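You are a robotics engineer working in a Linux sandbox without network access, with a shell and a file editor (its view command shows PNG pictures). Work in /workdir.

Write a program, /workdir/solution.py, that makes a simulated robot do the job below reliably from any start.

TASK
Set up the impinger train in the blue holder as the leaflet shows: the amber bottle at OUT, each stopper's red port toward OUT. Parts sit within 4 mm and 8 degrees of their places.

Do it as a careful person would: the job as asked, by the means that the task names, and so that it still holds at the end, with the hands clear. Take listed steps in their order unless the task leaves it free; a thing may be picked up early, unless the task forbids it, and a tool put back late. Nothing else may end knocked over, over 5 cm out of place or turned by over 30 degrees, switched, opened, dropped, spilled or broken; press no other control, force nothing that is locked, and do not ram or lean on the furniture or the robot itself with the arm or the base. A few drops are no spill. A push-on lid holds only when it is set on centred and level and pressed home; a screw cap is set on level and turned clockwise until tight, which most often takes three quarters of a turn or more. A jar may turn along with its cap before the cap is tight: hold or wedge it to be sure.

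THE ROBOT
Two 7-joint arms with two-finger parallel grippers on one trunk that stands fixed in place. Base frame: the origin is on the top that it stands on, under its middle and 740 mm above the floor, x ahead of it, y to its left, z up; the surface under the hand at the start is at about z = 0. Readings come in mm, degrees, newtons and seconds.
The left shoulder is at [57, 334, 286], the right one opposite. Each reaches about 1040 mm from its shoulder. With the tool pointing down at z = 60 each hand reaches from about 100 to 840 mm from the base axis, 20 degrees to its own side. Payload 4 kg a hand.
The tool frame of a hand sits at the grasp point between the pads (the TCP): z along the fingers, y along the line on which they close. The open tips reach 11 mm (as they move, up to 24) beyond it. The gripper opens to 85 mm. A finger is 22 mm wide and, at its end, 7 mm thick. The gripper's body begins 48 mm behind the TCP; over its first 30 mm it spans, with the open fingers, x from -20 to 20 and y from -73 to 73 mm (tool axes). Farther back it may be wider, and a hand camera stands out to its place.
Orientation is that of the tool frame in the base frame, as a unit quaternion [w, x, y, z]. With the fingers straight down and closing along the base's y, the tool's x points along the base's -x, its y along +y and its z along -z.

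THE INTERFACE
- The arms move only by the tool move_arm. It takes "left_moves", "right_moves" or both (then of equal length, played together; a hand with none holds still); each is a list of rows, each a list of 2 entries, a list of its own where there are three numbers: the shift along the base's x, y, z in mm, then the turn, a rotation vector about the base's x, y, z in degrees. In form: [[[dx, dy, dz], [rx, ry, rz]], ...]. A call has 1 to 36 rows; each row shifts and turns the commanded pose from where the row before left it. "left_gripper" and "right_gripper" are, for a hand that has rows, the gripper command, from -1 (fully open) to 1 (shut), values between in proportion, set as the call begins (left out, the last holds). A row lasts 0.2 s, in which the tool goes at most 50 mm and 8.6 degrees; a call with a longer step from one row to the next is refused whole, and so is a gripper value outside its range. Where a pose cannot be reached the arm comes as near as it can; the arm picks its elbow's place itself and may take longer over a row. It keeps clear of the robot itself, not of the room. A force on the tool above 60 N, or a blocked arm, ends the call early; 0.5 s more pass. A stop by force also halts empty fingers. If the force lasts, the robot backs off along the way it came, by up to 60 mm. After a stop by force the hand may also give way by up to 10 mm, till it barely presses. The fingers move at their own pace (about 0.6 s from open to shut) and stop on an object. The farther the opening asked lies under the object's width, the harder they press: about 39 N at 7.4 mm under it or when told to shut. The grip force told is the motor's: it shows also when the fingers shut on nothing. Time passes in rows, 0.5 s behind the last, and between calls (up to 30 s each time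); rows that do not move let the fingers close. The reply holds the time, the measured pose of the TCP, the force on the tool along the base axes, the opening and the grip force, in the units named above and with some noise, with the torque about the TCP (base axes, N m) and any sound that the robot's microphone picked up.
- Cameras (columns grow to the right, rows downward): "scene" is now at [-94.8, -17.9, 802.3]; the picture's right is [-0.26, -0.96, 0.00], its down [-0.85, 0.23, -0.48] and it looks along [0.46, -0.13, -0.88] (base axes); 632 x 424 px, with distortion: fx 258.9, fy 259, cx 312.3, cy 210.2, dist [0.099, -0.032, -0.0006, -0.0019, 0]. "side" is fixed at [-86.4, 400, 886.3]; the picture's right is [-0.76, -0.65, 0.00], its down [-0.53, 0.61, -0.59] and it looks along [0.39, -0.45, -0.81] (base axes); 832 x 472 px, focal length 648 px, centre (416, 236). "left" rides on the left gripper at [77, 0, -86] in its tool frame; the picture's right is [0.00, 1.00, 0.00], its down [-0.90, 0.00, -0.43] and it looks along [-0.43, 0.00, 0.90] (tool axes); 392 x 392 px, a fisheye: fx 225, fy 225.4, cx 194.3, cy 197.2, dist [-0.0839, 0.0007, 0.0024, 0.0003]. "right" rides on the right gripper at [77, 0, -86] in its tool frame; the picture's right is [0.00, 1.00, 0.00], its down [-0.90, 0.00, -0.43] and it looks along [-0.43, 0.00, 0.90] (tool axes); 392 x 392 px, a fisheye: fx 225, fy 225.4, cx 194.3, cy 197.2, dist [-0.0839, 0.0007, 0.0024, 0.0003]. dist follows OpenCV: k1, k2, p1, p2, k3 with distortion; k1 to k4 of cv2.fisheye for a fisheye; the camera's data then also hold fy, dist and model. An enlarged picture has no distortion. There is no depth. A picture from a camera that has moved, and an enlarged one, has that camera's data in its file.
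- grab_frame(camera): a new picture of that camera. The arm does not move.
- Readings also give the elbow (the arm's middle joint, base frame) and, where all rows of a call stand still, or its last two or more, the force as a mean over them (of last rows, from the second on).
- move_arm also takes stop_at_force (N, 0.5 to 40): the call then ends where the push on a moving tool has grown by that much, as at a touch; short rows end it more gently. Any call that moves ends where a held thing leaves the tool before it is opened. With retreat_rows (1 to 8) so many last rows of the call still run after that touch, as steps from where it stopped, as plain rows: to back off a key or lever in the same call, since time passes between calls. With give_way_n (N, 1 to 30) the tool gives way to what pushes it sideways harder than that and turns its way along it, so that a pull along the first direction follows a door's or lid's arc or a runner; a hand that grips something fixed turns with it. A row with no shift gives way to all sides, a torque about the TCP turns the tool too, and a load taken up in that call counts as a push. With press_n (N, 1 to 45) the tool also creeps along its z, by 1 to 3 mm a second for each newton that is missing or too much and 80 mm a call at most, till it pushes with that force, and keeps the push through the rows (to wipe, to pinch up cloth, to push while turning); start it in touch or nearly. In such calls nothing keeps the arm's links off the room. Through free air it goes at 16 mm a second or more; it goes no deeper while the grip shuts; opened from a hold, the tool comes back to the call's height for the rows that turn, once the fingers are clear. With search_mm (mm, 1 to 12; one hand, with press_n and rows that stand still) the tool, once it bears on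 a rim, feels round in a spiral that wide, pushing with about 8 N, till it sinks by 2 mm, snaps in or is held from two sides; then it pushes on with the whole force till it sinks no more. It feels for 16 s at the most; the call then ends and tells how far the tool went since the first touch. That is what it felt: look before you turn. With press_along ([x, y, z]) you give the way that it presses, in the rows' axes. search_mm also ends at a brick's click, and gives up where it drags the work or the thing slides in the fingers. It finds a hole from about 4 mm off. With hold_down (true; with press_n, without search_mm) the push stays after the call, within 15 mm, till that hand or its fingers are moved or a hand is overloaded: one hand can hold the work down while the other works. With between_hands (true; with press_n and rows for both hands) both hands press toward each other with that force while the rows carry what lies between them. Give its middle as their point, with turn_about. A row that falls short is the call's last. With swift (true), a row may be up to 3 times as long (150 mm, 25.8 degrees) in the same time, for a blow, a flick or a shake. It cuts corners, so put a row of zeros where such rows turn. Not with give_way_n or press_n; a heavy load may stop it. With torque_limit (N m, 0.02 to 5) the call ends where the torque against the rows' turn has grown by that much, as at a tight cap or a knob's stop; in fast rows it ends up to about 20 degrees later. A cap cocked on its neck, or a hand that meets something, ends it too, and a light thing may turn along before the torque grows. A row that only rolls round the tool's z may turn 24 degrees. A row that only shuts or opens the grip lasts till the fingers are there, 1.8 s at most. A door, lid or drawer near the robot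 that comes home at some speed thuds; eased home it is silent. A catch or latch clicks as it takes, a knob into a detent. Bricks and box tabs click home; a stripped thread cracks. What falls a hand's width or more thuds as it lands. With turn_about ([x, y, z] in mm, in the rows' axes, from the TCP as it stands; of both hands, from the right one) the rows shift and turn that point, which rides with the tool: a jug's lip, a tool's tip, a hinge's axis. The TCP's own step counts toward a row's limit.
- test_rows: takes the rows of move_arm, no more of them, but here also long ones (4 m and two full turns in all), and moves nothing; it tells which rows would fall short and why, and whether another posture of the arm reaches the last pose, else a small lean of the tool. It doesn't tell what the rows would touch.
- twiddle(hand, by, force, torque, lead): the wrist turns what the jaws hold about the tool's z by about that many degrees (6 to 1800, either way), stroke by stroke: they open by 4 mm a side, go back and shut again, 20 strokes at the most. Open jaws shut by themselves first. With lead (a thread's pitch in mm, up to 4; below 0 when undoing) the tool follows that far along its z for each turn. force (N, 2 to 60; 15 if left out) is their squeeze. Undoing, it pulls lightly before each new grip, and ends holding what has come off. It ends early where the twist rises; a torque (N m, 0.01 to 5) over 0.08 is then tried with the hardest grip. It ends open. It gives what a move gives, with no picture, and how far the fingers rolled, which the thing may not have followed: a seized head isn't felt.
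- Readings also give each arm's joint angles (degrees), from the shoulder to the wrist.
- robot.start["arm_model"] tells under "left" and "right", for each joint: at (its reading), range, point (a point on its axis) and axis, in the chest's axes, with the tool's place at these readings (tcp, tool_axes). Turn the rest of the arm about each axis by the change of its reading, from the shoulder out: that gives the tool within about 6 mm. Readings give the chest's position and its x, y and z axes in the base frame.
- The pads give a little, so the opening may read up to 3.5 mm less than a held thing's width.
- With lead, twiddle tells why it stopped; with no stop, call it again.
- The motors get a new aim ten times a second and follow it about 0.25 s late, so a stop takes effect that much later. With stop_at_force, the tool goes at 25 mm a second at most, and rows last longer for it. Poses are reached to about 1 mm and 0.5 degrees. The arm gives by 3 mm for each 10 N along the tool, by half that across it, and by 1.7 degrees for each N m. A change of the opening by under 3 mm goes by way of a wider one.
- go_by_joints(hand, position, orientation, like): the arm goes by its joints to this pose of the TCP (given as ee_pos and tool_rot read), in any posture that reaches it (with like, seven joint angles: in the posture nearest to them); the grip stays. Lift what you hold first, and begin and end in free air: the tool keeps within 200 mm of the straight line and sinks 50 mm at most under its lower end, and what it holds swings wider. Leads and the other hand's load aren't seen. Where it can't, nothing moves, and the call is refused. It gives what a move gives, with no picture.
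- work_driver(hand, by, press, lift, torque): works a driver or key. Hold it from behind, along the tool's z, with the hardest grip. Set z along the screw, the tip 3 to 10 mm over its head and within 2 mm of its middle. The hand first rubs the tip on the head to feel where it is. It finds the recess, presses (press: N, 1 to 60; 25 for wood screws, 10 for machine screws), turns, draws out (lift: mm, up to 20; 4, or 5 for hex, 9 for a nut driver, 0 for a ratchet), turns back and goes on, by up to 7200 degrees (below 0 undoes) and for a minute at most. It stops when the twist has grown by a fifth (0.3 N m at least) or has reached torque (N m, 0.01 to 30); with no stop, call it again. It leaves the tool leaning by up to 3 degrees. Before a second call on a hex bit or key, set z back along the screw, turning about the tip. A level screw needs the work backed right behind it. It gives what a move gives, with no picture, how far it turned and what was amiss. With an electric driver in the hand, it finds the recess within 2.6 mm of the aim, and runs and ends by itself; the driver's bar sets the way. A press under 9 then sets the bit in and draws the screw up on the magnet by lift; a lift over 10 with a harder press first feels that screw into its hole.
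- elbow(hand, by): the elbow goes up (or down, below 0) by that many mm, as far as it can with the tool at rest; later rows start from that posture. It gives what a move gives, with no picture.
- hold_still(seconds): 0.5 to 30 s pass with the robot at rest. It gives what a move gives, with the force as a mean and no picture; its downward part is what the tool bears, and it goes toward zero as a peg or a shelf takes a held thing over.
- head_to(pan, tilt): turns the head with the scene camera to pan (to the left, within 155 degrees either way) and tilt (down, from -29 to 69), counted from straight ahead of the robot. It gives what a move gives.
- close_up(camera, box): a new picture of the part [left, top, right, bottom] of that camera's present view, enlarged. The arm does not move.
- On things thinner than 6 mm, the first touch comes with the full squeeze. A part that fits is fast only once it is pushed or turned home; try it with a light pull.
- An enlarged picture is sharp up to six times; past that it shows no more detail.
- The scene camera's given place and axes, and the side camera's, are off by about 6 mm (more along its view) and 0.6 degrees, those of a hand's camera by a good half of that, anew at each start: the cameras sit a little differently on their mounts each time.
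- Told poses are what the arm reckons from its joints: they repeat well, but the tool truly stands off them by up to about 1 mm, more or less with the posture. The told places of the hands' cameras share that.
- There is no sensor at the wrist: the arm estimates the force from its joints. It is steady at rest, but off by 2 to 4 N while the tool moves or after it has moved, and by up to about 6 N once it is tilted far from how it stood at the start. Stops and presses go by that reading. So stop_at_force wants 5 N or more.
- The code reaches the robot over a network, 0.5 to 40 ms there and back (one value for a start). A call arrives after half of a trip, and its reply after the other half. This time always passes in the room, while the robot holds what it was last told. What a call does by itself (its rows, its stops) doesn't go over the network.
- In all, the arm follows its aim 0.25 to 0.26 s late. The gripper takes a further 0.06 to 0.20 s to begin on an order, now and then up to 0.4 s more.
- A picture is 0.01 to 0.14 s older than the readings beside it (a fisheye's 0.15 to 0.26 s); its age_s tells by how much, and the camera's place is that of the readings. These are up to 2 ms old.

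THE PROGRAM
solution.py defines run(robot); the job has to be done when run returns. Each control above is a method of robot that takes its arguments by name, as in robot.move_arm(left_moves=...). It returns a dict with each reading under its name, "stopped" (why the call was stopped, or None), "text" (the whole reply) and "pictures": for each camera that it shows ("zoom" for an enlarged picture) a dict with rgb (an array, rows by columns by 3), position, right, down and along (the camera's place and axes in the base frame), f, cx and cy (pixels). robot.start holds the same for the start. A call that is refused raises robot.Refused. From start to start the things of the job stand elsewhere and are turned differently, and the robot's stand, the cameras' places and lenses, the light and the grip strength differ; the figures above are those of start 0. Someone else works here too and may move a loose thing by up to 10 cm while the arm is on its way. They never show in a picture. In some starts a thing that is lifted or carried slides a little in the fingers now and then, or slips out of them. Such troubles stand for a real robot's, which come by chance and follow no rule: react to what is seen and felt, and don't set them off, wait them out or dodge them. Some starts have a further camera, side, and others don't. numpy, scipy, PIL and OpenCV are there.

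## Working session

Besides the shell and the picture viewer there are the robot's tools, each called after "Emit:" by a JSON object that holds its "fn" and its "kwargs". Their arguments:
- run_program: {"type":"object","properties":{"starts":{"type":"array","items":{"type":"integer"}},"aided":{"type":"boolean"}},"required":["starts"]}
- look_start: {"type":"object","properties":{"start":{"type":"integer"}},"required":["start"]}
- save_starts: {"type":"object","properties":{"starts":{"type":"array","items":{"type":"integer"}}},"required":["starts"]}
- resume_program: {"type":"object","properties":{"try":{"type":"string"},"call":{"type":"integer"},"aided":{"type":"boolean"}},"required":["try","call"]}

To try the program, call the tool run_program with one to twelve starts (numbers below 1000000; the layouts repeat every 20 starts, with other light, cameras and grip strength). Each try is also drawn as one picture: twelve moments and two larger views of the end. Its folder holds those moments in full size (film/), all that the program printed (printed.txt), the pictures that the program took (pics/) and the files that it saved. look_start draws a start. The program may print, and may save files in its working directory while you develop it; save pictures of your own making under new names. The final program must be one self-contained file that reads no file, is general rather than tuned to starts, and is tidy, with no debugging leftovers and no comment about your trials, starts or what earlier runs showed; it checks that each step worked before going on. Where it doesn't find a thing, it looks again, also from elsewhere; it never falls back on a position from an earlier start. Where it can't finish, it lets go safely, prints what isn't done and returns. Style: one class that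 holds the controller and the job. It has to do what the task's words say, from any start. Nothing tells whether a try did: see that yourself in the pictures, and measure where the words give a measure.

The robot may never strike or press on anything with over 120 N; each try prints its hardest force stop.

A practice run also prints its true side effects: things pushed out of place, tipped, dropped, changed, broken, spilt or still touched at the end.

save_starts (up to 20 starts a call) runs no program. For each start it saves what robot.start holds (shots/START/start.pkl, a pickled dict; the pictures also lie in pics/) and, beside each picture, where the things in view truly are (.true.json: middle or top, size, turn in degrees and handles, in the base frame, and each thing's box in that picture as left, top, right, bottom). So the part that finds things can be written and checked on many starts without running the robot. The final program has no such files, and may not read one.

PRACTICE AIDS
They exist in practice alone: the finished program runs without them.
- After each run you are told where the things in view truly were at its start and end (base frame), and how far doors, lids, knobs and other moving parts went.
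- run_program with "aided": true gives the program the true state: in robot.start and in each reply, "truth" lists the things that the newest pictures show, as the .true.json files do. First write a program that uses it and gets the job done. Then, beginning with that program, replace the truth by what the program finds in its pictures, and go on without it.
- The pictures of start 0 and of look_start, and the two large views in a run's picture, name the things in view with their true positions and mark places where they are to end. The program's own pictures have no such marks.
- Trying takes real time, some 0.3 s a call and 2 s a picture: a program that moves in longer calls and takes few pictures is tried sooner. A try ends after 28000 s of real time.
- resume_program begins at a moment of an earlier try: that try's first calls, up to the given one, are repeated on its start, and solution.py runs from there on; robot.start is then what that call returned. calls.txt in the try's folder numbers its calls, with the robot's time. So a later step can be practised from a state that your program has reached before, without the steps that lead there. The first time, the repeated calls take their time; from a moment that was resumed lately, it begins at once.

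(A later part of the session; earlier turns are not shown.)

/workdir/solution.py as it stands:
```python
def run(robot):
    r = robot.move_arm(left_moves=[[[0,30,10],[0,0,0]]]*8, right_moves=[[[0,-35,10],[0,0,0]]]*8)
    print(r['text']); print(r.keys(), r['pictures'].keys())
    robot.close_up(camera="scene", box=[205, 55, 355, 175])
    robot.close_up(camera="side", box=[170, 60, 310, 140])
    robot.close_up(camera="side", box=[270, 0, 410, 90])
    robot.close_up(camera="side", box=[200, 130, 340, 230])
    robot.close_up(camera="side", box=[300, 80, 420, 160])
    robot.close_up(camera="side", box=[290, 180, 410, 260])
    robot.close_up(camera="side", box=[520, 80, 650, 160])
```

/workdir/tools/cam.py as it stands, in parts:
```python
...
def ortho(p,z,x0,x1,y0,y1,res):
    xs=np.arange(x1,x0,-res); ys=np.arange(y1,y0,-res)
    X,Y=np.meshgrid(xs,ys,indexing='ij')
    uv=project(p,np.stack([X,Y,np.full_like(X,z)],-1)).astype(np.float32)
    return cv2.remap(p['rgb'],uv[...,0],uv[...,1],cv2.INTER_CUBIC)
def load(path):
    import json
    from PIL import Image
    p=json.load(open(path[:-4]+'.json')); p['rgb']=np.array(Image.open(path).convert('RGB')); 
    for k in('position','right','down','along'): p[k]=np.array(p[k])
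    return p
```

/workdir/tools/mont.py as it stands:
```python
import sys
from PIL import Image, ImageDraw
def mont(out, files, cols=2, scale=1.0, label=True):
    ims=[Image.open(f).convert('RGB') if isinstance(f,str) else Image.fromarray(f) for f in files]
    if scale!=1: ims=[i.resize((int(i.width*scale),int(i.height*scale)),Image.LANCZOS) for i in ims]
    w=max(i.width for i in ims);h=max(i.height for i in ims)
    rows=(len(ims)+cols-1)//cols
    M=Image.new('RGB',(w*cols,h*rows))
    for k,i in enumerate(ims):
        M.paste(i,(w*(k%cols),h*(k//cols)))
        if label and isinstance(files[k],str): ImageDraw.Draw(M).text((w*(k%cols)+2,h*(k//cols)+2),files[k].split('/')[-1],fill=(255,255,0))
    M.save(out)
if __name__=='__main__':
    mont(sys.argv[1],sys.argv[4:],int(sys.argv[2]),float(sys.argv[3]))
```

View /workdir/tmp/a.png

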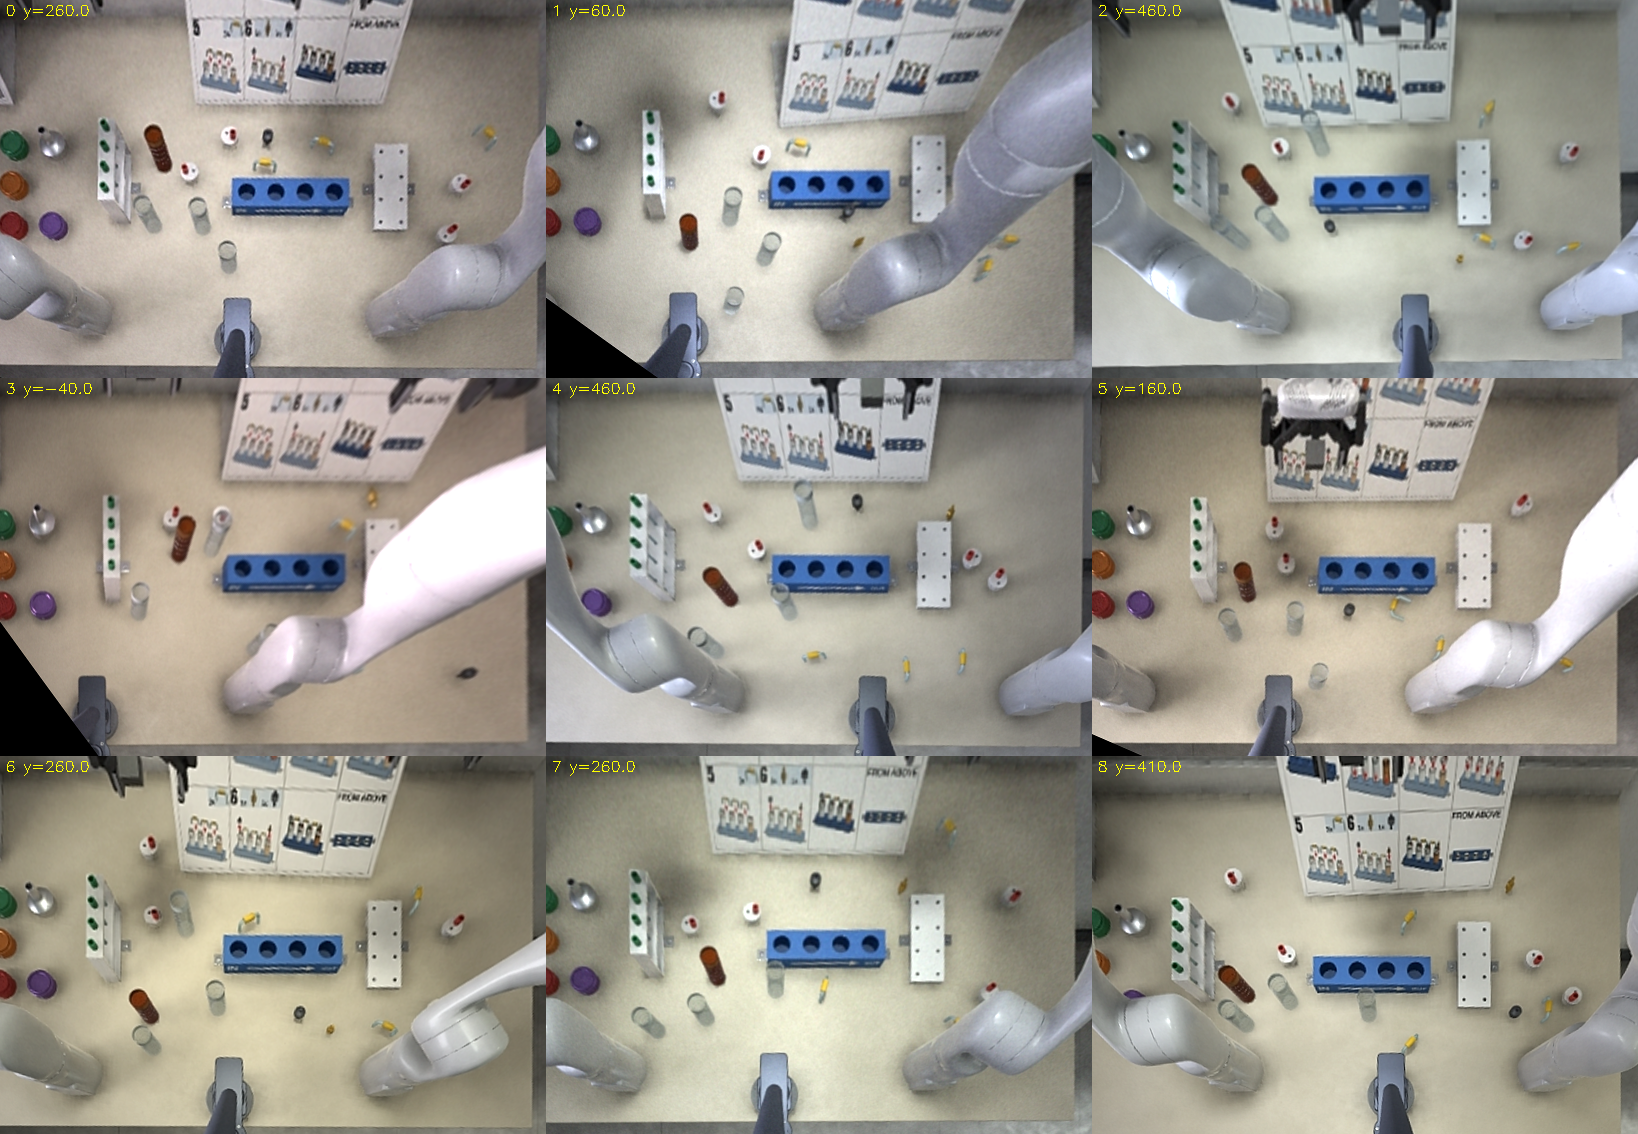

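View /workdir/tmp/b.png

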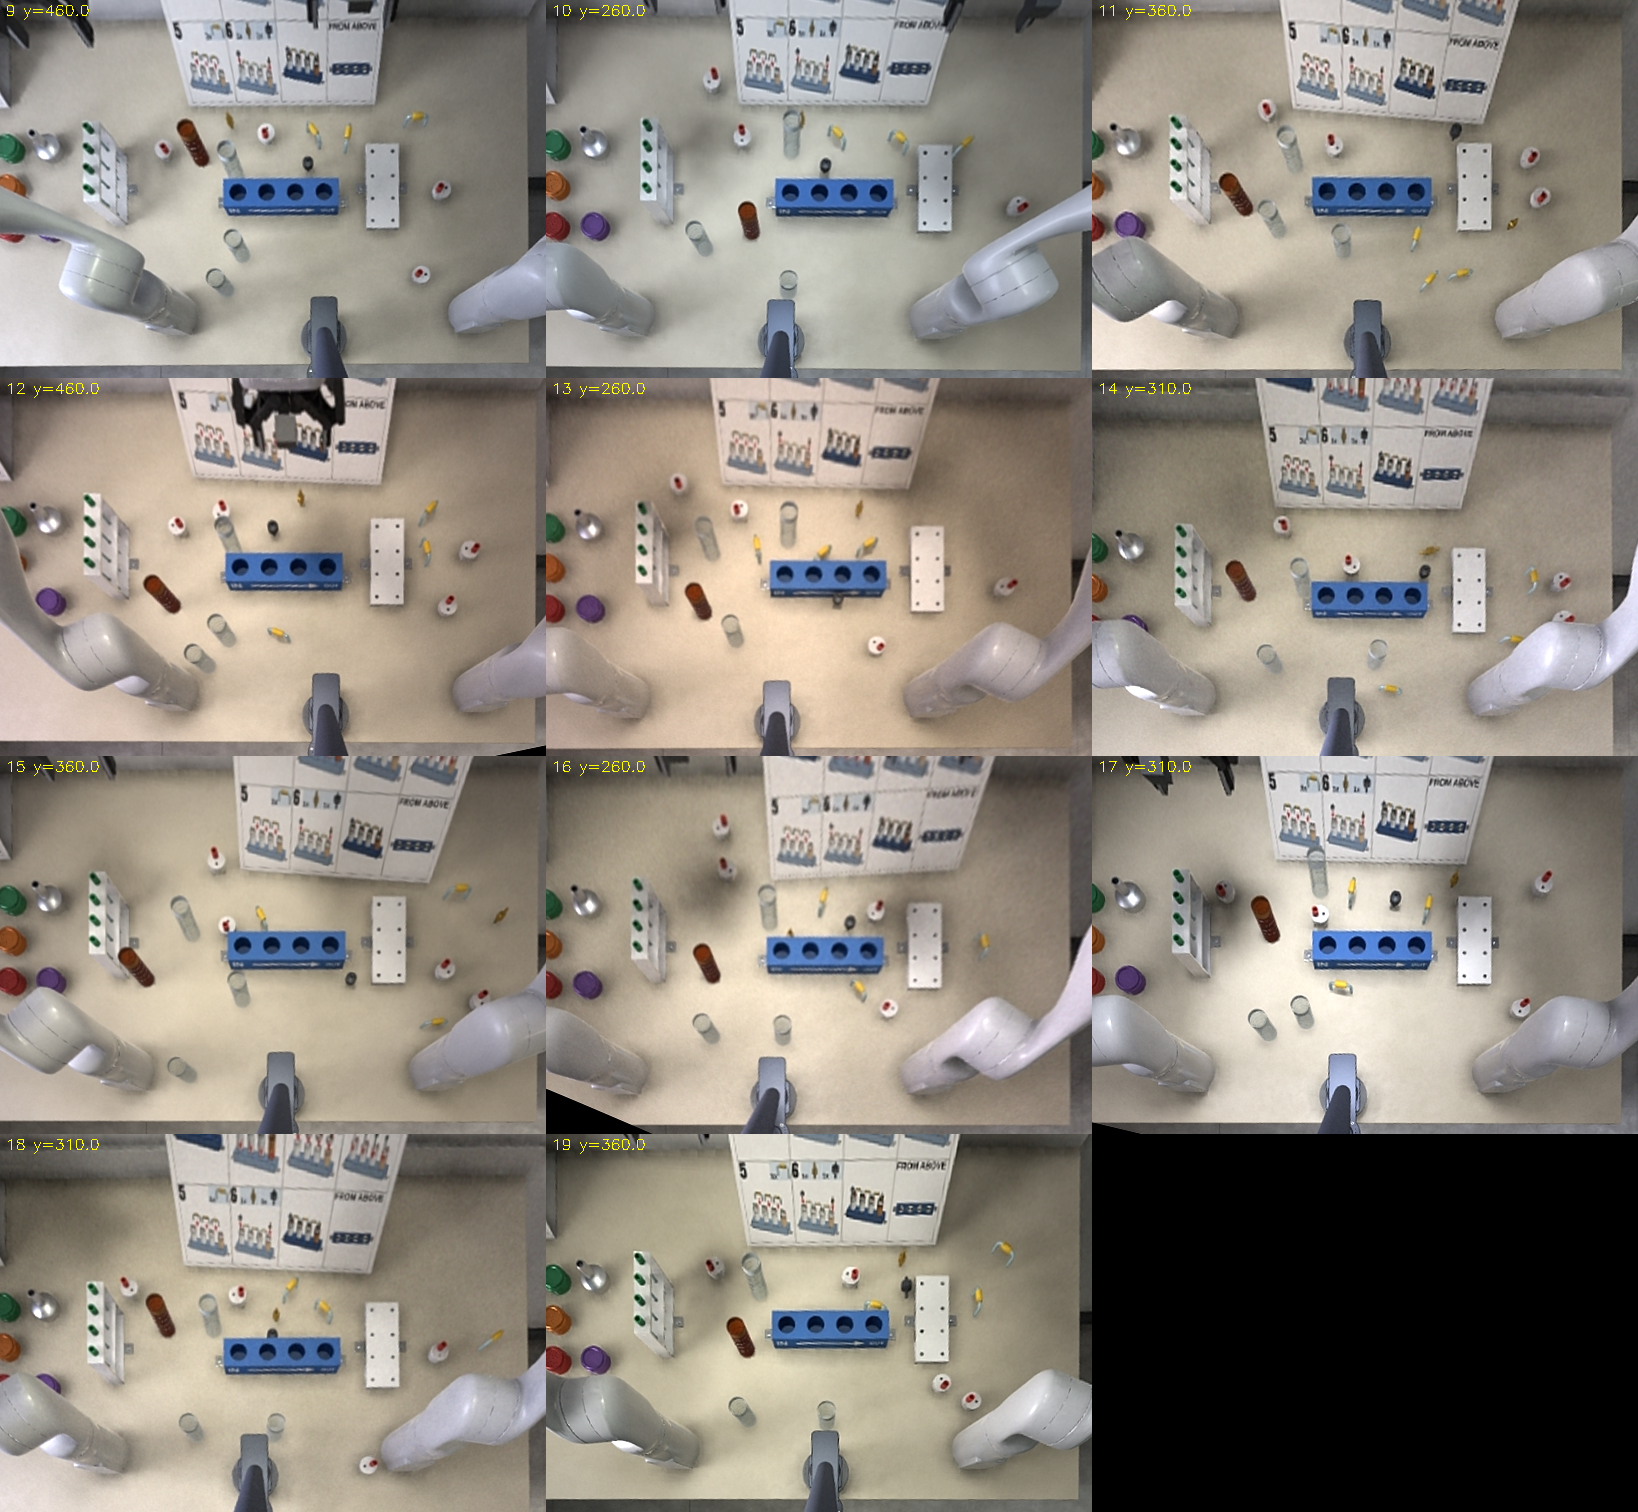

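```bash
cd /workdir; cat > tools/exp_base.py <<'EOF'
import numpy as np, time, pickle
from scipy.spatial.transform import Rotation as Rot
def project(p, X):
    X=np.asarray(X,float); sh=X.shape[:-1]; X=X.reshape(-1,3)-np.asarray(p['position'])
    c=np.stack([X@np.asarray(p['right']),X@np.asarray(p['down']),X@np.asarray(p['along'])],1)
    f=p['f']; fy=p.get('fy',f)
    if p.get('model')=='fisheye':
        r=np.hypot(c[:,0],c[:,1])+1e-9; th=np.arctan2(r,c[:,2]); k=p['dist']
        td=th*(1+k[0]*th**2+k[1]*th**4+k[2]*th**6+k[3]*th**8)
        x=c[:,0]/r*td;y=c[:,1]/r*td
    else:
        x=c[:,0]/c[:,2];y=c[:,1]/c[:,2]
        if 'dist' in p:
            k1,k2,p1,p2,k3=p['dist']; r2=x*x+y*y; g=1+k1*r2+k2*r2**2+k3*r2**3
            x,y=x*g+2*p1*x*y+p2*(r2+2*x*x), y*g+p1*(r2+2*y*y)+2*p2*x*y
    return np.stack([f*x+p['cx'],fy*y+p['cy']],1).reshape(sh+(2,))
def down(yaw, tilt=0, side=0):
    return (Rot.from_euler('z',yaw,degrees=True)*Rot.from_euler('y',180+tilt,degrees=True)*Rot.from_euler('x',side,degrees=True)).as_matrix()
class E:
    def __init__(s,robot):
        s.r=robot; s.last=robot.start; s.log=[]
        s.lens=dict(robot.start['pictures']) if 'left' in robot.start.get('pictures',{}) else {h:robot.grab_frame(camera=h)['pictures'][h] for h in('left','right')}
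    def pose(s,h):
        q=s.last[h+'_tool_rot']; return np.array(s.last[h+'_ee_pos']),Rot.from_quat([q[1],q[2],q[3],q[0]]).as_matrix()
    def call(s,name,**k):
        t=time.time(); r=getattr(s.r,name)(**k); 
        if 'left_ee_pos' in r: s.last=r
        s.log.append((name,k,{a:b for a,b in r.items() if a!='pictures'},time.time()-t))
        return r
    def go(s,h,p=None,R=None,step=40,ang=8,grip=None,settle=1,**k):
        p0,R0=s.pose(h)
        p=p0 if p is None else np.array(p,float); R=R0 if R is None else R
        rv=Rot.from_matrix(R@R0.T).as_rotvec(degrees=True)
        n=max(1,int(np.ceil(max(np.linalg.norm(p-p0)/step,np.linalg.norm(rv)/ang))))
        rows=[[list((p-p0)/n),list(rv/n)]]*n+[[[0,0,0],[0,0,0]]]*settle
        if grip is not None: k[h+'_gripper']=grip
        for i in range(0,len(rows),36):
            r=s.call('move_arm',**{h+'_moves':rows[i:i+36]},**k)
            if r['stopped']: print('STOP',r['stopped']); break
        p1,R1=s.pose(h)
        print(h,'t',r['t'],'err',np.round(p1-p,1),np.round(Rot.from_matrix(R1@R.T).as_rotvec(degrees=True),1),'q',r[h+'_joint angles'],'F',r[h+'_ft_force'],'w',r[h+'_width'],r[h+'_grip_force'])
        return r
    def cam(s,h):
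        p,R=s.pose(h); c=dict(s.lens[h])
        c['position']=p+R@[77,0,-86]; c['right']=R[:,1]; c['down']=R@[-0.9026,0,-0.4305]; c['along']=R@[-0.4305,0,0.9026]
        return c
    def zoom(s,h,X,rad):
        c=s.cam(h) if h in('left','right') else s.lens[h]
        uv=project(c,X); half=rad/np.linalg.norm(X-c['position'])*c['f']
        H,W=c['rgb'].shape[:2]
        box=[max(0,uv[0]-half),max(0,uv[1]-half),min(W,uv[0]+half),min(H,uv[1]+half)]
        r=s.call('close_up',camera=h,box=[float(b) for b in box]); return r
    def save(s):
        pickle.dump(s.log,open('log.pkl','wb'))
        import collections
        d=collections.defaultdict(list)
        for n,k,r,t in s.log: d[n].append(t)
        print({n:(len(v),round(np.mean(v),2)) for n,v in d.items()})
EOF
cat tools/exp_base.py - > solution.py <<'EOF'
def run(robot):
    e=E(robot)
    e.go('left',[400,450,400])
    H=np.array([330,-120,40.])
    for yaw,z,tilt in [(0,200,0),(0,150,0),(-45,200,0),(-90,200,0),(-135,200,0),(-180,200,0),(-180,150,0),(-225,200,0),(-180,200,20),(-90,200,20),(-90,150,0),(0,200,20)]:
        R=down(yaw,tilt)
        e.go('right',H-R[:,2]*(z-40),R)
        r=e.zoom('right',H,135)
    print(r['text'], r.keys())
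    r=e.call('grab_frame',camera='right')
    print(r['text'], r.keys())
    r=e.call('test_rows',right_moves=[[[-200,-200,-100],[0,0,0]],[[0,0,0],[0,0,90]]])
    print(r)
    r=e.call('test_rows',right_moves=[[[0,100,0],[0,0,0]]])
    print(r)
    for X,rad in [((450,21,20),32),((385,-56,20),36),((445,-62,23),32),((256,81,50),65),((399,170,50),65),((345,260,70),110)]:
        X=np.array(X,float)
        for yaw,tilt in [(-10,30),(-90,30)]:
            R=down(yaw,tilt)
            e.go('right',e.pose('right')[0]*[1,1,0]+[0,0,260])
            p=X-R[:,2]*(100+rad*1.2)
            p[2]=max(p[2],175)
            e.go('right',p*[1,1,0]+[0,0,260],R)
            e.go('right',p,R)
            e.zoom('right',X,rad)
    e.save()
EOF
```

```text
(no output)
```

Emit:
{"fn": "run_program", "kwargs": {"starts": [0], "aided": true}}

```text
start 0: the program ran to its end; ended at 89 s after 76 calls; force stops 0; side effects: none; picture: runs/004_start0/film.png
truly, at the start (base frame, mm): clear impinger bottle middle [170.0, 21.0, 50.0], turned -149.0 degrees; impinger stopper middle [450.0, 21.0, 20.0], turned -122.0 degrees; dip tube middle [285.0, 260.0, 64.0], turned 90.0 degrees; clear impinger bottle middle [260.0, 191.0, 50.0], turned -116.0 degrees; impinger stopper middle [371.0, 109.0, 20.0], turned 95.0 degrees; dip tube middle [325.0, 260.0, 64.0], turned 90.0 degrees; clear impinger bottle middle [256.0, 81.0, 50.0], turned 178.0 degrees; impinger stopper middle [237.0, -455.0, 20.0], turned -38.0 degrees; dip tube middle [365.0, 260.0, 64.0], turned 90.0 degrees; amber impinger bottle middle [399.0, 170.0, 50.0], turned 105.0 degrees; impinger stopper middle [347.0, -483.0, 20.0], turned -150.0 degrees; dip tube middle [405.0, 260.0, 64.0], turned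 90.0 degrees; glass bend middle [385.0, -56.0, 20.0], turned 86.0 degrees; glass bend middle [430.0, -183.0, 20.0], turned -110.0 degrees; glass bend middle [450.0, -537.0, 20.0], turned -137.0 degrees; inlet filter middle [445.0, -62.0, 23.0], turned 58.0 degrees
truly, at the end (base frame, mm): clear impinger bottle middle [170.0, 21.0, 50.0], turned -149.0 degrees; impinger stopper middle [450.0, 21.0, 20.0], turned -122.0 degrees; dip tube middle [285.0, 260.0, 64.0], turned 90.0 degrees; clear impinger bottle middle [260.0, 191.0, 50.0], turned -116.0 degrees; impinger stopper middle [371.0, 109.0, 20.0], turned 95.0 degrees; dip tube middle [325.0, 260.0, 64.0], turned 90.0 degrees; clear impinger bottle middle [256.0, 81.0, 50.0], turned 178.0 degrees; impinger stopper middle [237.0, -455.0, 20.0], turned -38.0 degrees; dip tube middle [365.0, 260.0, 64.0], turned 90.0 degrees; amber impinger bottle middle [399.0, 170.0, 50.0], turned 105.0 degrees; impinger stopper middle [347.0, -483.0, 20.0], turned -150.0 degrees; dip tube middle [405.0, 260.0, 64.0], turned 90.0 degrees; glass bend middle [385.0, -56.0, 20.0], turned 86.0 degrees; glass bend middle [430.0, -183.0, 20.0], turned -110.0 degrees; glass bend middle [450.0, -537.0, 20.0], turned -137.0 degrees; inlet filter middle [445.0, -62.0, 23.0], turned 58.0 degrees
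7.1] F [-1.6, -2.3, 1.9] w 85.1 0.0
right t 60.8 err [-0.1 -0.1  0.3] [ 0.1 -0.1 -0. ] q [-3.4, 17.0, -12.6, 104.3, -30.9, 58.3, 97.7] F [-1.0, -2.1, 1.7] w 85.1 0.0
right t 63.7 err [0.2 0.1 0. ] [ 0.   0.1 -0.1] q [26.6, 42.6, -28.1, 65.0, -7.4, 91.4, 120.1] F [-1.1, -0.3, 1.9] w 85.1 0.0
right t 64.8 err [ 0.1 -0.5  0. ] [ 0.   0.1 -0.1] q [26.0, 45.4, -27.9, 70.6, -6.1, 83.6, 122.2] F [-2.5, -0.6, -1.2] w 85.1 0.1
right t 65.9 err [-0.2  1.   0.2] [ 0.  -0.   0.5] q [26.4, 42.8, -28.9, 64.7, -6.7, 91.7, 120.0] F [-1.4, -0.9, -0.4] w 85.1 0.2
right t 68.8 err [ 0.  -0.6 -0.5] [-0.   0.1 -0.3] q [17.3, 0.5, -22.9, 124.3, -35.6, 40.6, 74.0] F [-2.1, -2.5, 1.6] w 85.1 0.1
right t 70.0 err [-0.7  0.2  0. ] [-0.3 -0.   0.1] q [18.1, 7.4, -24.7, 130.6, -41.8, 28.3, 82.7] F [-2.3, -0.7, -0.6] w 85.1 0.0
right t 71.1 err [ 0.2 -0.2  0.5] [ 0.  -0.2 -0. ] q [17.8, 0.3, -22.8, 124.1, -34.9, 40.6, 73.4] F [-2.2, -2.2, 0.1] w 85.1 0.1
right t 74.2 err [-24.5 -16.1  -1.9] [ 0.2  0.  -8. ] q [35.1, 68.2, -34.1, 9.1, 3.5, 117.8, 111.0] F [-1.4, -1.5, 0.1] w 85.1 0.1
right t 74.9 err [-22.9 -14.5  48.8] [ 0.4 -0.  -7.2] q [35.8, 69.3, -33.8, 7.2, 3.8, 118.6, 112.2] F [-2.1, 0.3, -0.7] w 85.1 0.1
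right t 76.0 err [-0.6 -1.6 -1.2] [ 0.1 -0.1 -0.1] q [35.5, 68.6, -33.9, 7.8, 3.7, 118.5, 111.9] F [-2.3, 0.8, 0.8] w 85.1 0.1
right t 78.8 err [0.8 0.6 1. ] [-0.   0.2 -0.1] q [16.3, 23.9, -29.0, 96.7, -16.2, 43.0, 58.8] F [-1.2, -3.2, 2.2] w 85.1 0.0
right t 79.9 err [-0.4  0.4 -0.5] [-0.2 -0.1  0.2] q [16.5, 28.5, -29.4, 102.3, -15.9, 33.5, 61.6] F [-2.4, -2.5, 1.0] w 85.1 0.1
right t 81.1 err [ 0.6 -0.1  1.3] [-0.1 -0.1 -0. ] q [16.3, 23.7, -29.3, 96.8, -15.5, 42.9, 58.4] F [-0.9, -1.3, 0.2] w 85.1 0.0
right t 83.5 err [-14.4 -37.1  -0.5] [  0.    0.3 -19. ] q [40.0, 69.6, -34.3, 5.2, 1.9, 112.9, 97.2] F [0.1, -1.0, 1.0] w 85.1 0.0
right t 84.3 err [-14.5 -37.1 -11.6] [  0.2   0.3 -18.6] q [40.7, 70.5, -34.1, 2.6, 2.1, 114.5, 97.6] F [-0.2, -1.0, 0.9] w 85.1 0.1
right t 85.2 err [-0.2 -0.1 -0.2] [0. 0. 0.] q [41.0, 70.8, -34.0, 1.6, 2.1, 115.2, 97.6] F [-1.1, -1.1, 0.7] w 85.1 0.1
right t 88.0 err [0.2 0.7 0.2] [-0.1  0.2  0.1] q [29.9, 23.7, -25.7, 96.4, -13.1, 38.9, 46.9] F [-1.7, -1.6, 1.0] w 85.1 0.1
right t 88.9 err [ 0.7 -0.3  0.5] [-0.1 -0.2 -0.1] q [29.9, 22.7, -25.6, 95.4, -12.8, 40.6, 46.3] F [-2.0, -2.4, 1.0] w 85.1 0.0
{'move_arm': (49, np.float64(1.5)), 'close_up': (24, np.float64(0.97)), 'grab_frame': (1, np.float64(0.72)), 'test_rows': (2, np.float64(0.42))}
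```

```bash
cd /workdir; ls runs/*/ | tail -12
```

```text
pics
printed.txt
solution.py

runs/004_start0/:
calls.txt
film
film.png
log.pkl
pics
printed.txt
solution.py
```

```bash
cd /workdir; head -c 7000 runs/004_start0/printed.txt | cut -c1-420; F=(runs/004_start0/pics/*zoom.png); python3 tools/mont.py tmp/a.png 4 1 ${F[@]:0:12};  python3 tools/mont.py tmp/b.png 4 1 ${F[@]:12:12}; cat ${F[0]%png}json
```

```text
left t 2.1 err [ 0.5 -0.1  0.4] [-0.1 -0.   0. ] q [-69.1, 43.2, -110.3, 81.1, 43.1, 110.2, 150.2] F [-1.2, -1.3, 0.5] w 85.1 0.0
right t 3.6 err [-0.8  0.   0. ] [-0.   0.   0.1] q [6.5, 16.2, -38.6, 113.4, 12.4, 54.5, 128.9] F [-1.4, -0.8, 2.5] w 85.1 0.0
right t 4.7 err [ 0.2 -0.1  0.2] [-0.   0.1  0.1] q [9.6, 21.6, -36.0, 118.1, 17.6, 45.6, 123.9] F [-2.1, -1.4, 0.4] w 85.1 0.1
right t 6.7 err [ 0.6 -0.3 -0.3] [-0.1 -0.2 -0.4] q [14.7, 14.4, -28.0, 113.6, 8.5, 53.7, 87.7] F [-1.9, -1.4, -0.4] w 85.1 0.1
right t 8.6 err [ 0.1 -0.3  0.8] [ 0.1 -0.1 -0. ] q [21.0, 13.4, -19.9, 113.8, 5.6, 53.6, 46.3] F [-0.8, -2.1, 1.0] w 85.1 0.1
right t 10.5 err [0.2 0.6 0.4] [0.3 0.2 0.3] q [27.0, 12.9, -12.4, 113.8, 2.9, 53.5, 4.5] F [-2.1, 0.3, -1.6] w 85.1 0.0
right t 12.4 err [ 0.2  0.2 -0.5] [-0.  -0.  -0.3] q [33.4, 12.6, -5.0, 114.1, 1.3, 53.4, -39.5] F [1.9, -0.3, 0.2] w 85.1 0.0
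right t 13.6 err [ 0.   0.6 -0.1] [ 0.  -0.   0.1] q [33.7, 17.6, -4.9, 118.9, 2.1, 43.6, -39.8] F [-1.7, 0.5, 1.2] w 85.1 0.1
right t 15.5 err [ 0.1 -0.4 -0.2] [0.  0.1 0.1] q [40.6, 12.2, 3.7, 114.5, -1.1, 53.4, -81.2] F [-2.0, -2.2, 2.5] w 85.1 0.1
right t 17.6 err [-0.3  0.3  0.7] [ 0.2 -0.  -0.1] q [56.0, 2.4, -6.3, 133.2, 29.4, 38.5, -84.6] F [-1.4, -4.1, -0.5] w 85.1 0.1
right t 21.9 err [ 0.7 -0.2 -1.6] [ 0.1 -0.1 -0.1] q [36.4, 7.3, 29.5, 128.9, -33.1, 47.0, 106.1] F [-1.7, -0.5, 1.7] w 85.1 0.1
right t 23.3 err [-0.4 -0.1  0.4] [-0.2 -0.   0.2] q [67.4, 19.5, 37.7, 120.0, -16.3, 45.6, 70.3] F [-1.2, -0.3, -0.6] w 85.1 0.0
right t 26.5 err [ 0.2  0.4 -0.2] [0.  0.4 0. ] q [34.7, 30.9, 13.7, 91.8, -14.7, 77.8, 164.0] F [0.7, -0.5, 0.3] w 85.1 0.0
1.11 times; it has an f, cx and cy of its own dict_keys(['stopped', 'text', '1.11 times; it has an f, cx and cy of its own', 'truth', 'pictures'])
taken dict_keys(['stopped', 'text', 'taken', 'truth', 'pictures'])
{'stopped': None, 'text': 'right hand would fall short: row 2 (row 2: joint 4 at its end (1 is at the shoulder); short by 3.0 mm and 34.0 degrees; no clear posture reaches the last pose from here; it does with the tool turned by [-15.0, 0.0, 0.0] degrees about the base axes)', 'right hand would fall short': 'row 2 (row 2: joint 4 at its end (1 is at the shoulder); short by 3.0 mm and 34.0 degrees; no clear posture re
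{'stopped': None, 'text': 'every row is in reach', 'every row is in reach': '', 'truth': [{'name': 'clear impinger bottle', 'centre': [170.0, 21.0, 50.0], 'size': [36.0, 36.0, 100.0], 'yaw': -149.0, 'tilt': 0, 'foot_top_z': [0.0, 100.0]}, {'name': 'impinger stopper', 'centre': [450.0, 21.0, 20.0], 'size': [38.0, 38.0, 40.0], 'yaw': -122.0, 'tilt': 0, 'foot_top_z': [0.0, 40.0]}, {'name': 'dip tube', 'centre': [285.0, 
{"position": [252.8, -119.4, 286.4], "right": [-0.0007, 1.0, 0.0012], "down": [0.9024, 0.0002, 0.431], "along": [0.431, 0.0014, -0.9024], "f": 249.2, "cx": 195.8, "cy": 260.6, "age_s": 0.202}
```

View /workdir/tmp/a.png

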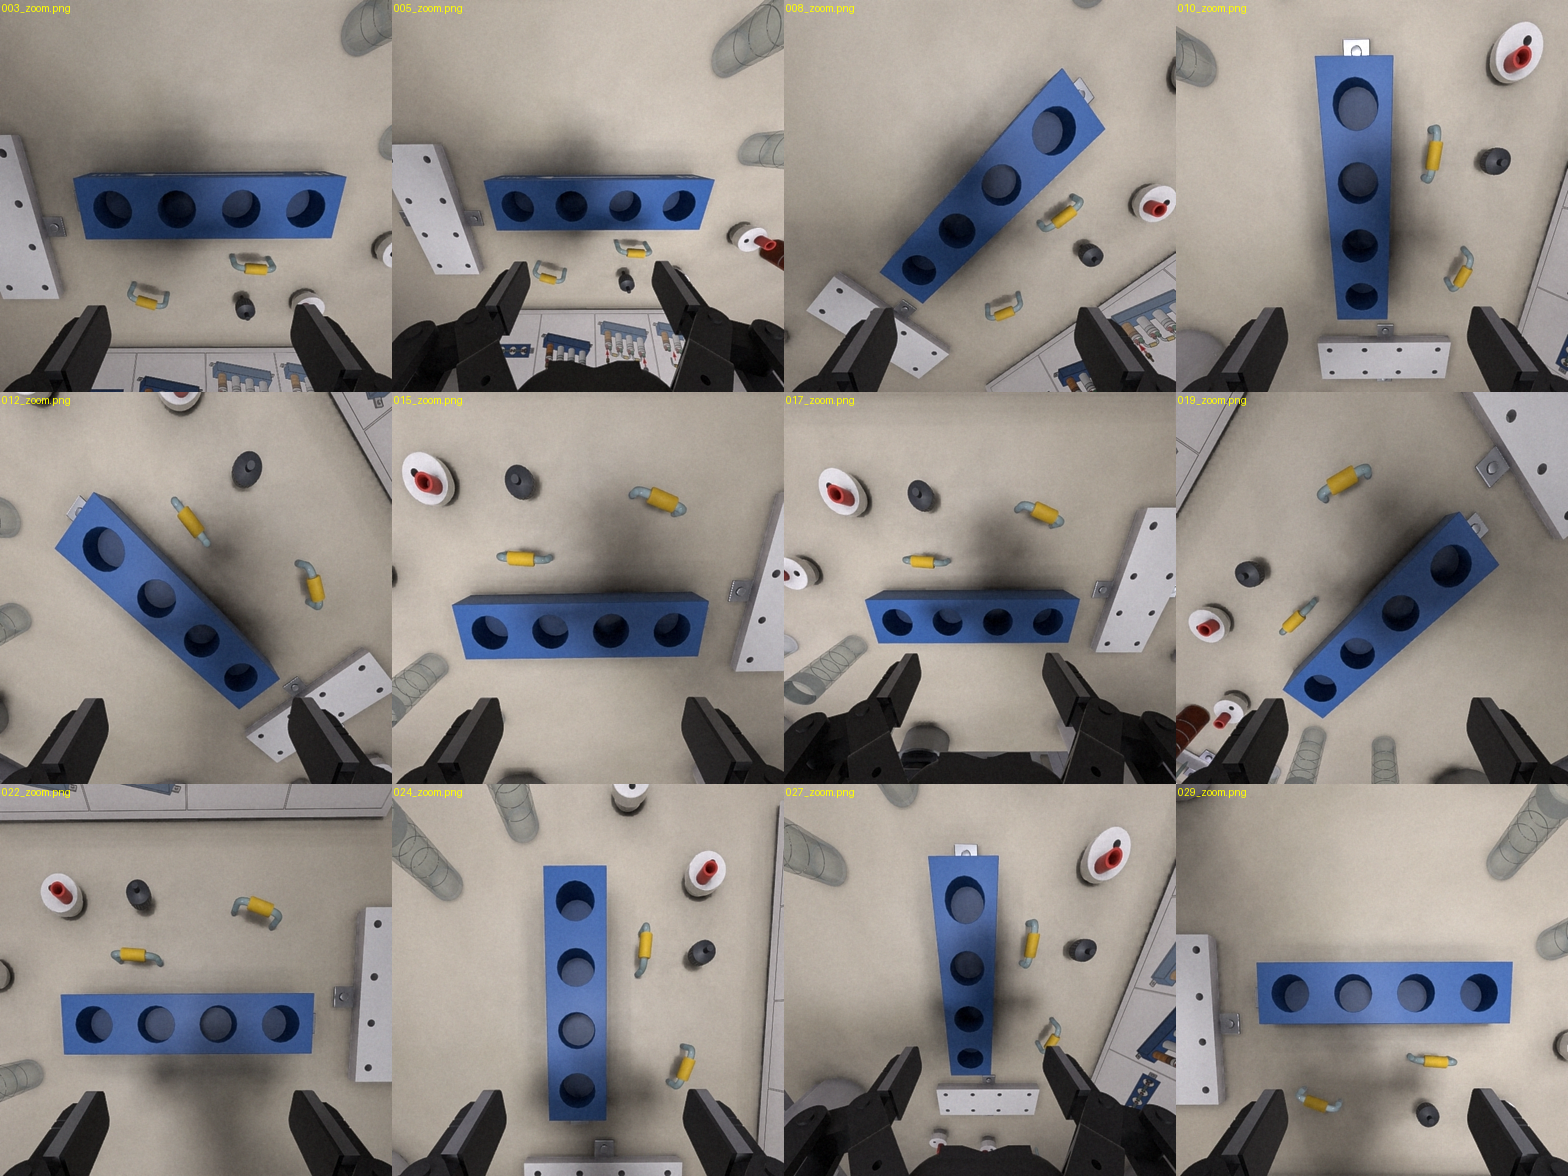

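View /workdir/tmp/b.png

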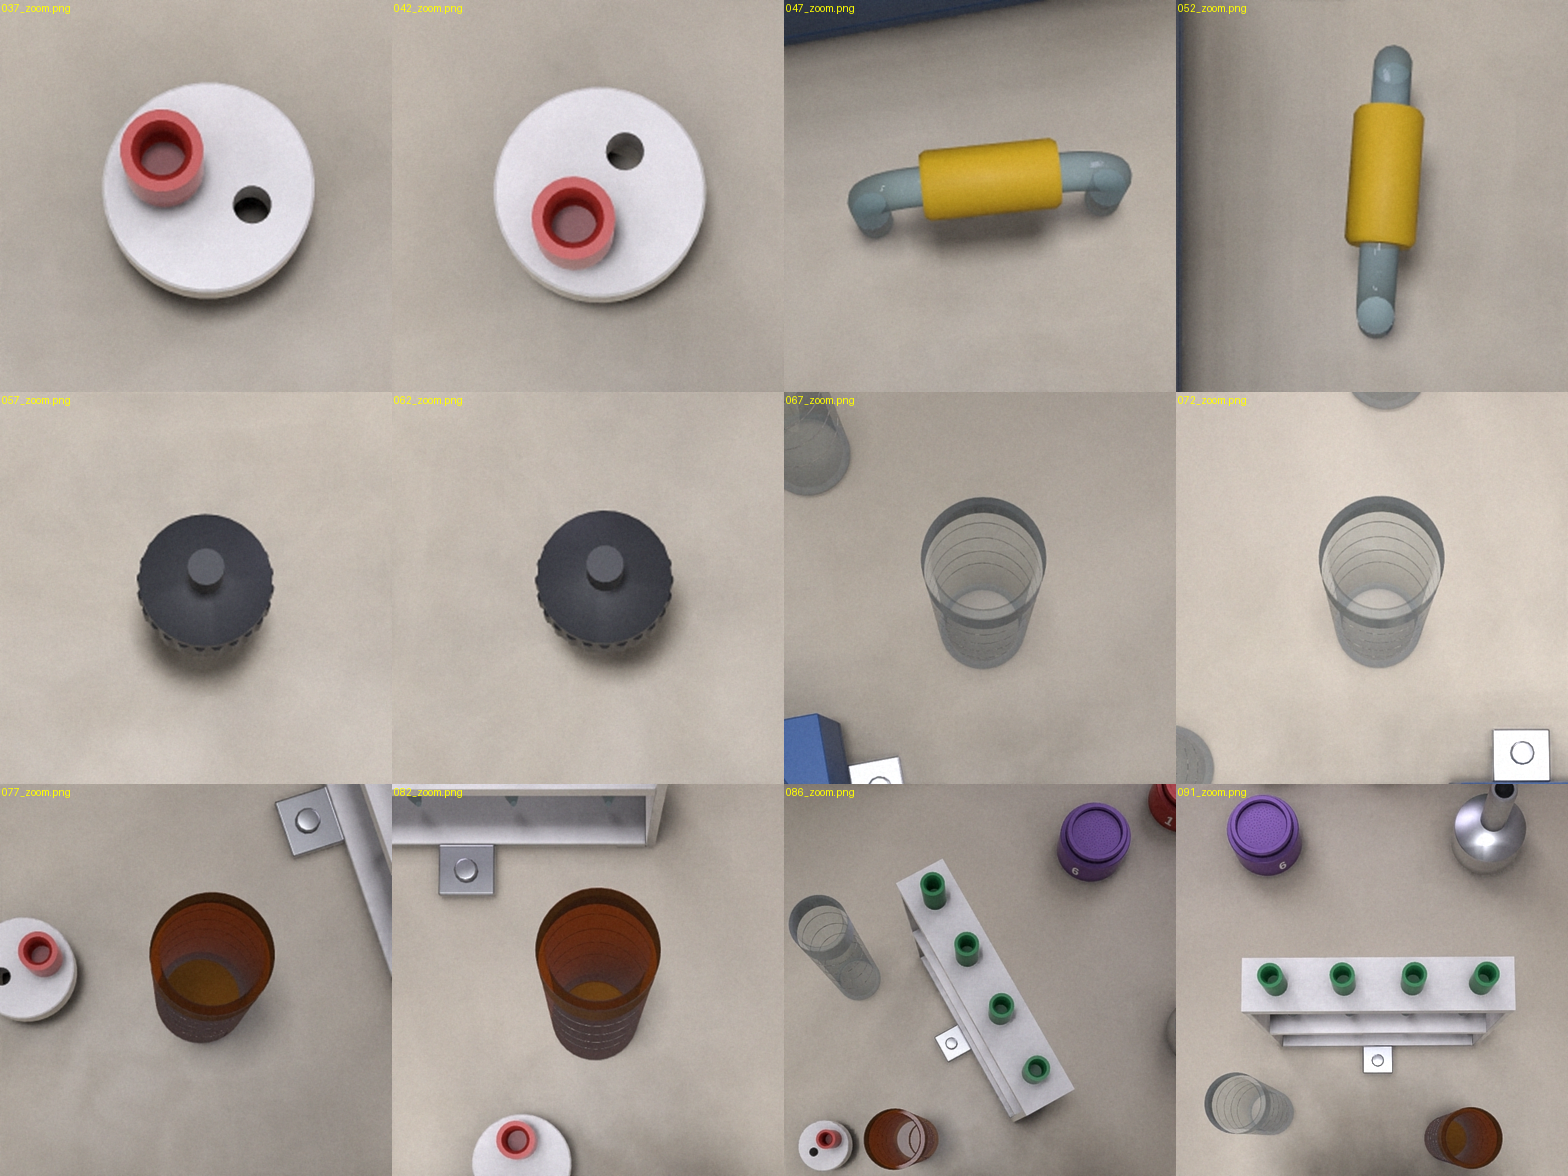

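```bash
cd /workdir; cat > tools/fit0.py <<'EOF'
import sys,glob; sys.path.insert(0,'tools')
from cam import *
from scipy.spatial.transform import Rotation as Rot
from scipy.optimize import least_squares
from scipy import ndimage as ni
def axes(p):
    M=np.stack([p['right'],p['down'],p['along']],1); u,_,vt=np.linalg.svd(M); return u@vt
def corr(p,c):
    M=axes(p); q=dict(p); q['position']=p['position']+M@c[:3]; M=M@Rot.from_rotvec(c[3:6],degrees=True).as_matrix()
    q['right'],q['down'],q['along']=M.T; return q
def circle(c,r,n=48):
    a=np.arange(n)*2*np.pi/n; d=np.stack([np.cos(a),np.sin(a),0*a],1); t=np.stack([-np.sin(a),np.cos(a),0*a],1)
    return np.asarray(c)+r*d,t
def line(a,b,n):
    a=np.array(a,float);b=np.array(b,float); s=(np.arange(n)+.5)/n; return a+s[:,None]*(b-a),np.tile((b-a)/np.linalg.norm(b-a),(n,1))
def edges(p,P,T,w):
    uv=project(p,P); t=project(p,P+.1*T)-uv; t/=np.linalg.norm(t,axis=1)[:,None]; n=np.stack([t[:,1],-t[:,0]],1)
    s=np.arange(-w-1,w+1.01,.25); img=p['rgb'].astype(np.float32)
    prof=0
    for k in(-1,0,1):
        g=(uv[:,None]+s[None,:,None]*n[:,None]+k*t[:,None]).astype(np.float32)
        prof=prof+cv2.remap(img,g[...,0],g[...,1],cv2.INTER_CUBIC,borderMode=cv2.BORDER_REPLICATE)/3
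    d=np.linalg.norm(ni.gaussian_filter1d(prof,2.5,axis=1,order=1,mode='nearest'),axis=2)*4
    dd=d*np.exp(-.5*(s/w)**2); dd[:,:4]=0;dd[:,-4:]=0
    i=dd.argmax(1).clip(1,len(s)-2); r=np.arange(len(P))
    for _ in range(3):
        i=np.clip(i+(d[r,i+1]>d[r,i]).astype(int)-(d[r,i-1]>d[r,i]),1,len(s)-2)
    a,b,c=d[r,i-1],d[r,i],d[r,i+1]; off=s[i]+.25*np.clip(.5*(a-c)/(a-2*b+c-1e-9),-1,1)
    H,W=img.shape[:2]; ok=(b>3)&(uv[:,0]>3)&(uv[:,0]<W-4)&(uv[:,1]>3)&(uv[:,1]<H-4)
    return uv+off[:,None]*n,n,ok
def draw(p,P,scale=2,ok=None):
    im=cv2.resize(p['rgb'],None,fx=scale,fy=scale,interpolation=cv2.INTER_CUBIC)
    for k,u in enumerate(project(p,P)):
        cv2.circle(im,tuple(np.round(((u+.5)*scale-.5)*16).astype(int)),16,(0,255,0) if ok is None or ok[k] else (255,0,255),-1,cv2.LINE_AA,4)
    return im
if __name__=='__main__':
    pics=[load(f) for f in sorted(glob.glob('runs/004_start0/pics/*zoom.png'))[:12]]
    def model(v):
        x,y,z,yaw,pitch,r,L,W=v
        parts=[circle([(i-1.5)*pitch,0,0],r) for i in range(4)]
        c=[(-L/2,-W/2,0),(L/2,-W/2,0),(L/2,W/2,0),(-L/2,W/2,0)]
        parts+=[line(c[i],c[(i+1)%4],[40,10][i%2]) for i in range(4)]
        R=Rot.from_euler('z',yaw,degrees=True).as_matrix()
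        return np.vstack([a for a,b in parts])@R.T+[x,y,z],np.vstack([b for a,b in parts])@R.T
    v=np.r_[330,-120,45,-90,65,19,260,62,np.zeros(6)]
    for w in(8,6,4,3,2,1.5,1.5):
        P,T=model(v[:8]); obs=[edges(corr(p,v[8:]),P,T,w) for p in pics]
        def res(v):
            P,T=model(v[:8]); return np.concatenate([(((project(corr(p,v[8:]),P)-e)*n).sum(1))[ok] for p,(e,n,ok) in zip(pics,obs)])
        s=least_squares(res,v,loss='cauchy',f_scale=w/6); v=s.x; print(w,np.round(v,2),np.median(abs(s.fun)))
    for p,(e,n,ok) in zip(pics,obs):
        f=lambda d:(((project(corr(p,v[8:]),P+d)-e)*n).sum(1))[ok]
        s=least_squares(f,np.zeros(3),loss='cauchy',f_scale=.3); print(np.round(s.x,2),np.round(np.median(abs(s.fun)),3))
    from mont import mont
    mont('tmp/a.png',[draw(corr(pics[i],v[8:]),P) for i in(0,3)],2)
EOF
python3 tools/fit0.py
```

```text
8 [ 3.2827e+02 -1.2007e+02  4.5020e+01 -8.6560e+01  6.6380e+01  1.9600e+01
  2.6666e+02  6.0150e+01 -5.6000e+00  2.8200e+00 -4.4500e+00  2.2000e-01
  1.4100e+00 -3.0600e+00] 3.0859244563716683
6 [ 327.5  -120.3    44.52  -85.2    67.35   20.29  273.     59.93   -5.43
    4.77   -7.91    0.41    1.41   -4.27] 2.2901917600807105
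4 [ 327.32 -120.68   45.47  -83.2    67.77   20.35  277.68   60.49   -7.39
    5.49  -10.82    0.34    2.05   -6.1 ] 1.7118959802921003
3 [ 3.2717e+02 -1.2075e+02  4.6080e+01 -8.3220e+01  6.8280e+01  2.0450e+01
  2.8158e+02  6.1130e+01 -7.4100e+00  5.7800e+00 -1.3400e+01  2.7000e-01
  1.9900e+00 -6.0600e+00] 1.4188945314013122
2 [ 327.23 -120.78   47.33  -82.75   69.44   20.77  286.49   62.16   -8.22
    7.93  -18.33    0.52    2.2    -6.5 ] 1.1105111186214098
1.5 [ 327.17 -120.57   47.76  -82.91   70.11   20.97  290.31   62.91   -8.43
    8.85  -21.26    0.63    2.17   -6.31] 0.9886030829657797
1.5 [ 327.2  -120.28   47.29  -82.83   69.51   20.76  289.57   62.31   -8.02
    8.16  -18.6     0.59    2.07   -6.4 ] 0.9790858575538
[ 1.04  0.05 -2.05] 1.133
[-0.26  0.76 -0.4 ] 0.866
[ 0.54 -0.36 -4.05] 1.215
[-0.06  0.16 -1.36] 1.022
[ 0.25  0.2  -2.01] 0.956
[-0.77  0.22 -3.12] 0.657
[-0.52 -0.41 -1.62] 0.901
[-0.58  0.65 -3.2 ] 0.916
[0.12 0.86 0.31] 0.834
[-0.31 -0.07  0.27] 0.917
[-0.03 -0.52 -3.36] 0.934
[-0.45  0.04 -2.02] 0.878
```

```bash
cd /workdir; python3 -c "
import sys,glob; sys.path.insert(0,'tools')
from fit0 import *; from mont import mont
pics=[load(f) for f in sorted(glob.glob('runs/004_start0/pics/*zoom.png'))[:12]]
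ims=[]
for i in (0,3,5,8,9,11):
    im=ortho(pics[i],45,270,390,-270,30,.5)
    for y in range(-250,30,50): cv2.line(im,(int((30-y)*2),0),(int((30-y)*2),240),(255,255,0),1)
    for x in (300,330,360): cv2.line(im,(0,int((390-x)*2)),(600,int((390-x)*2)),(255,255,0),1)
    ims.append(im)
mont('tmp/a.png',ims,2)
"
```

```text
(no output)
```

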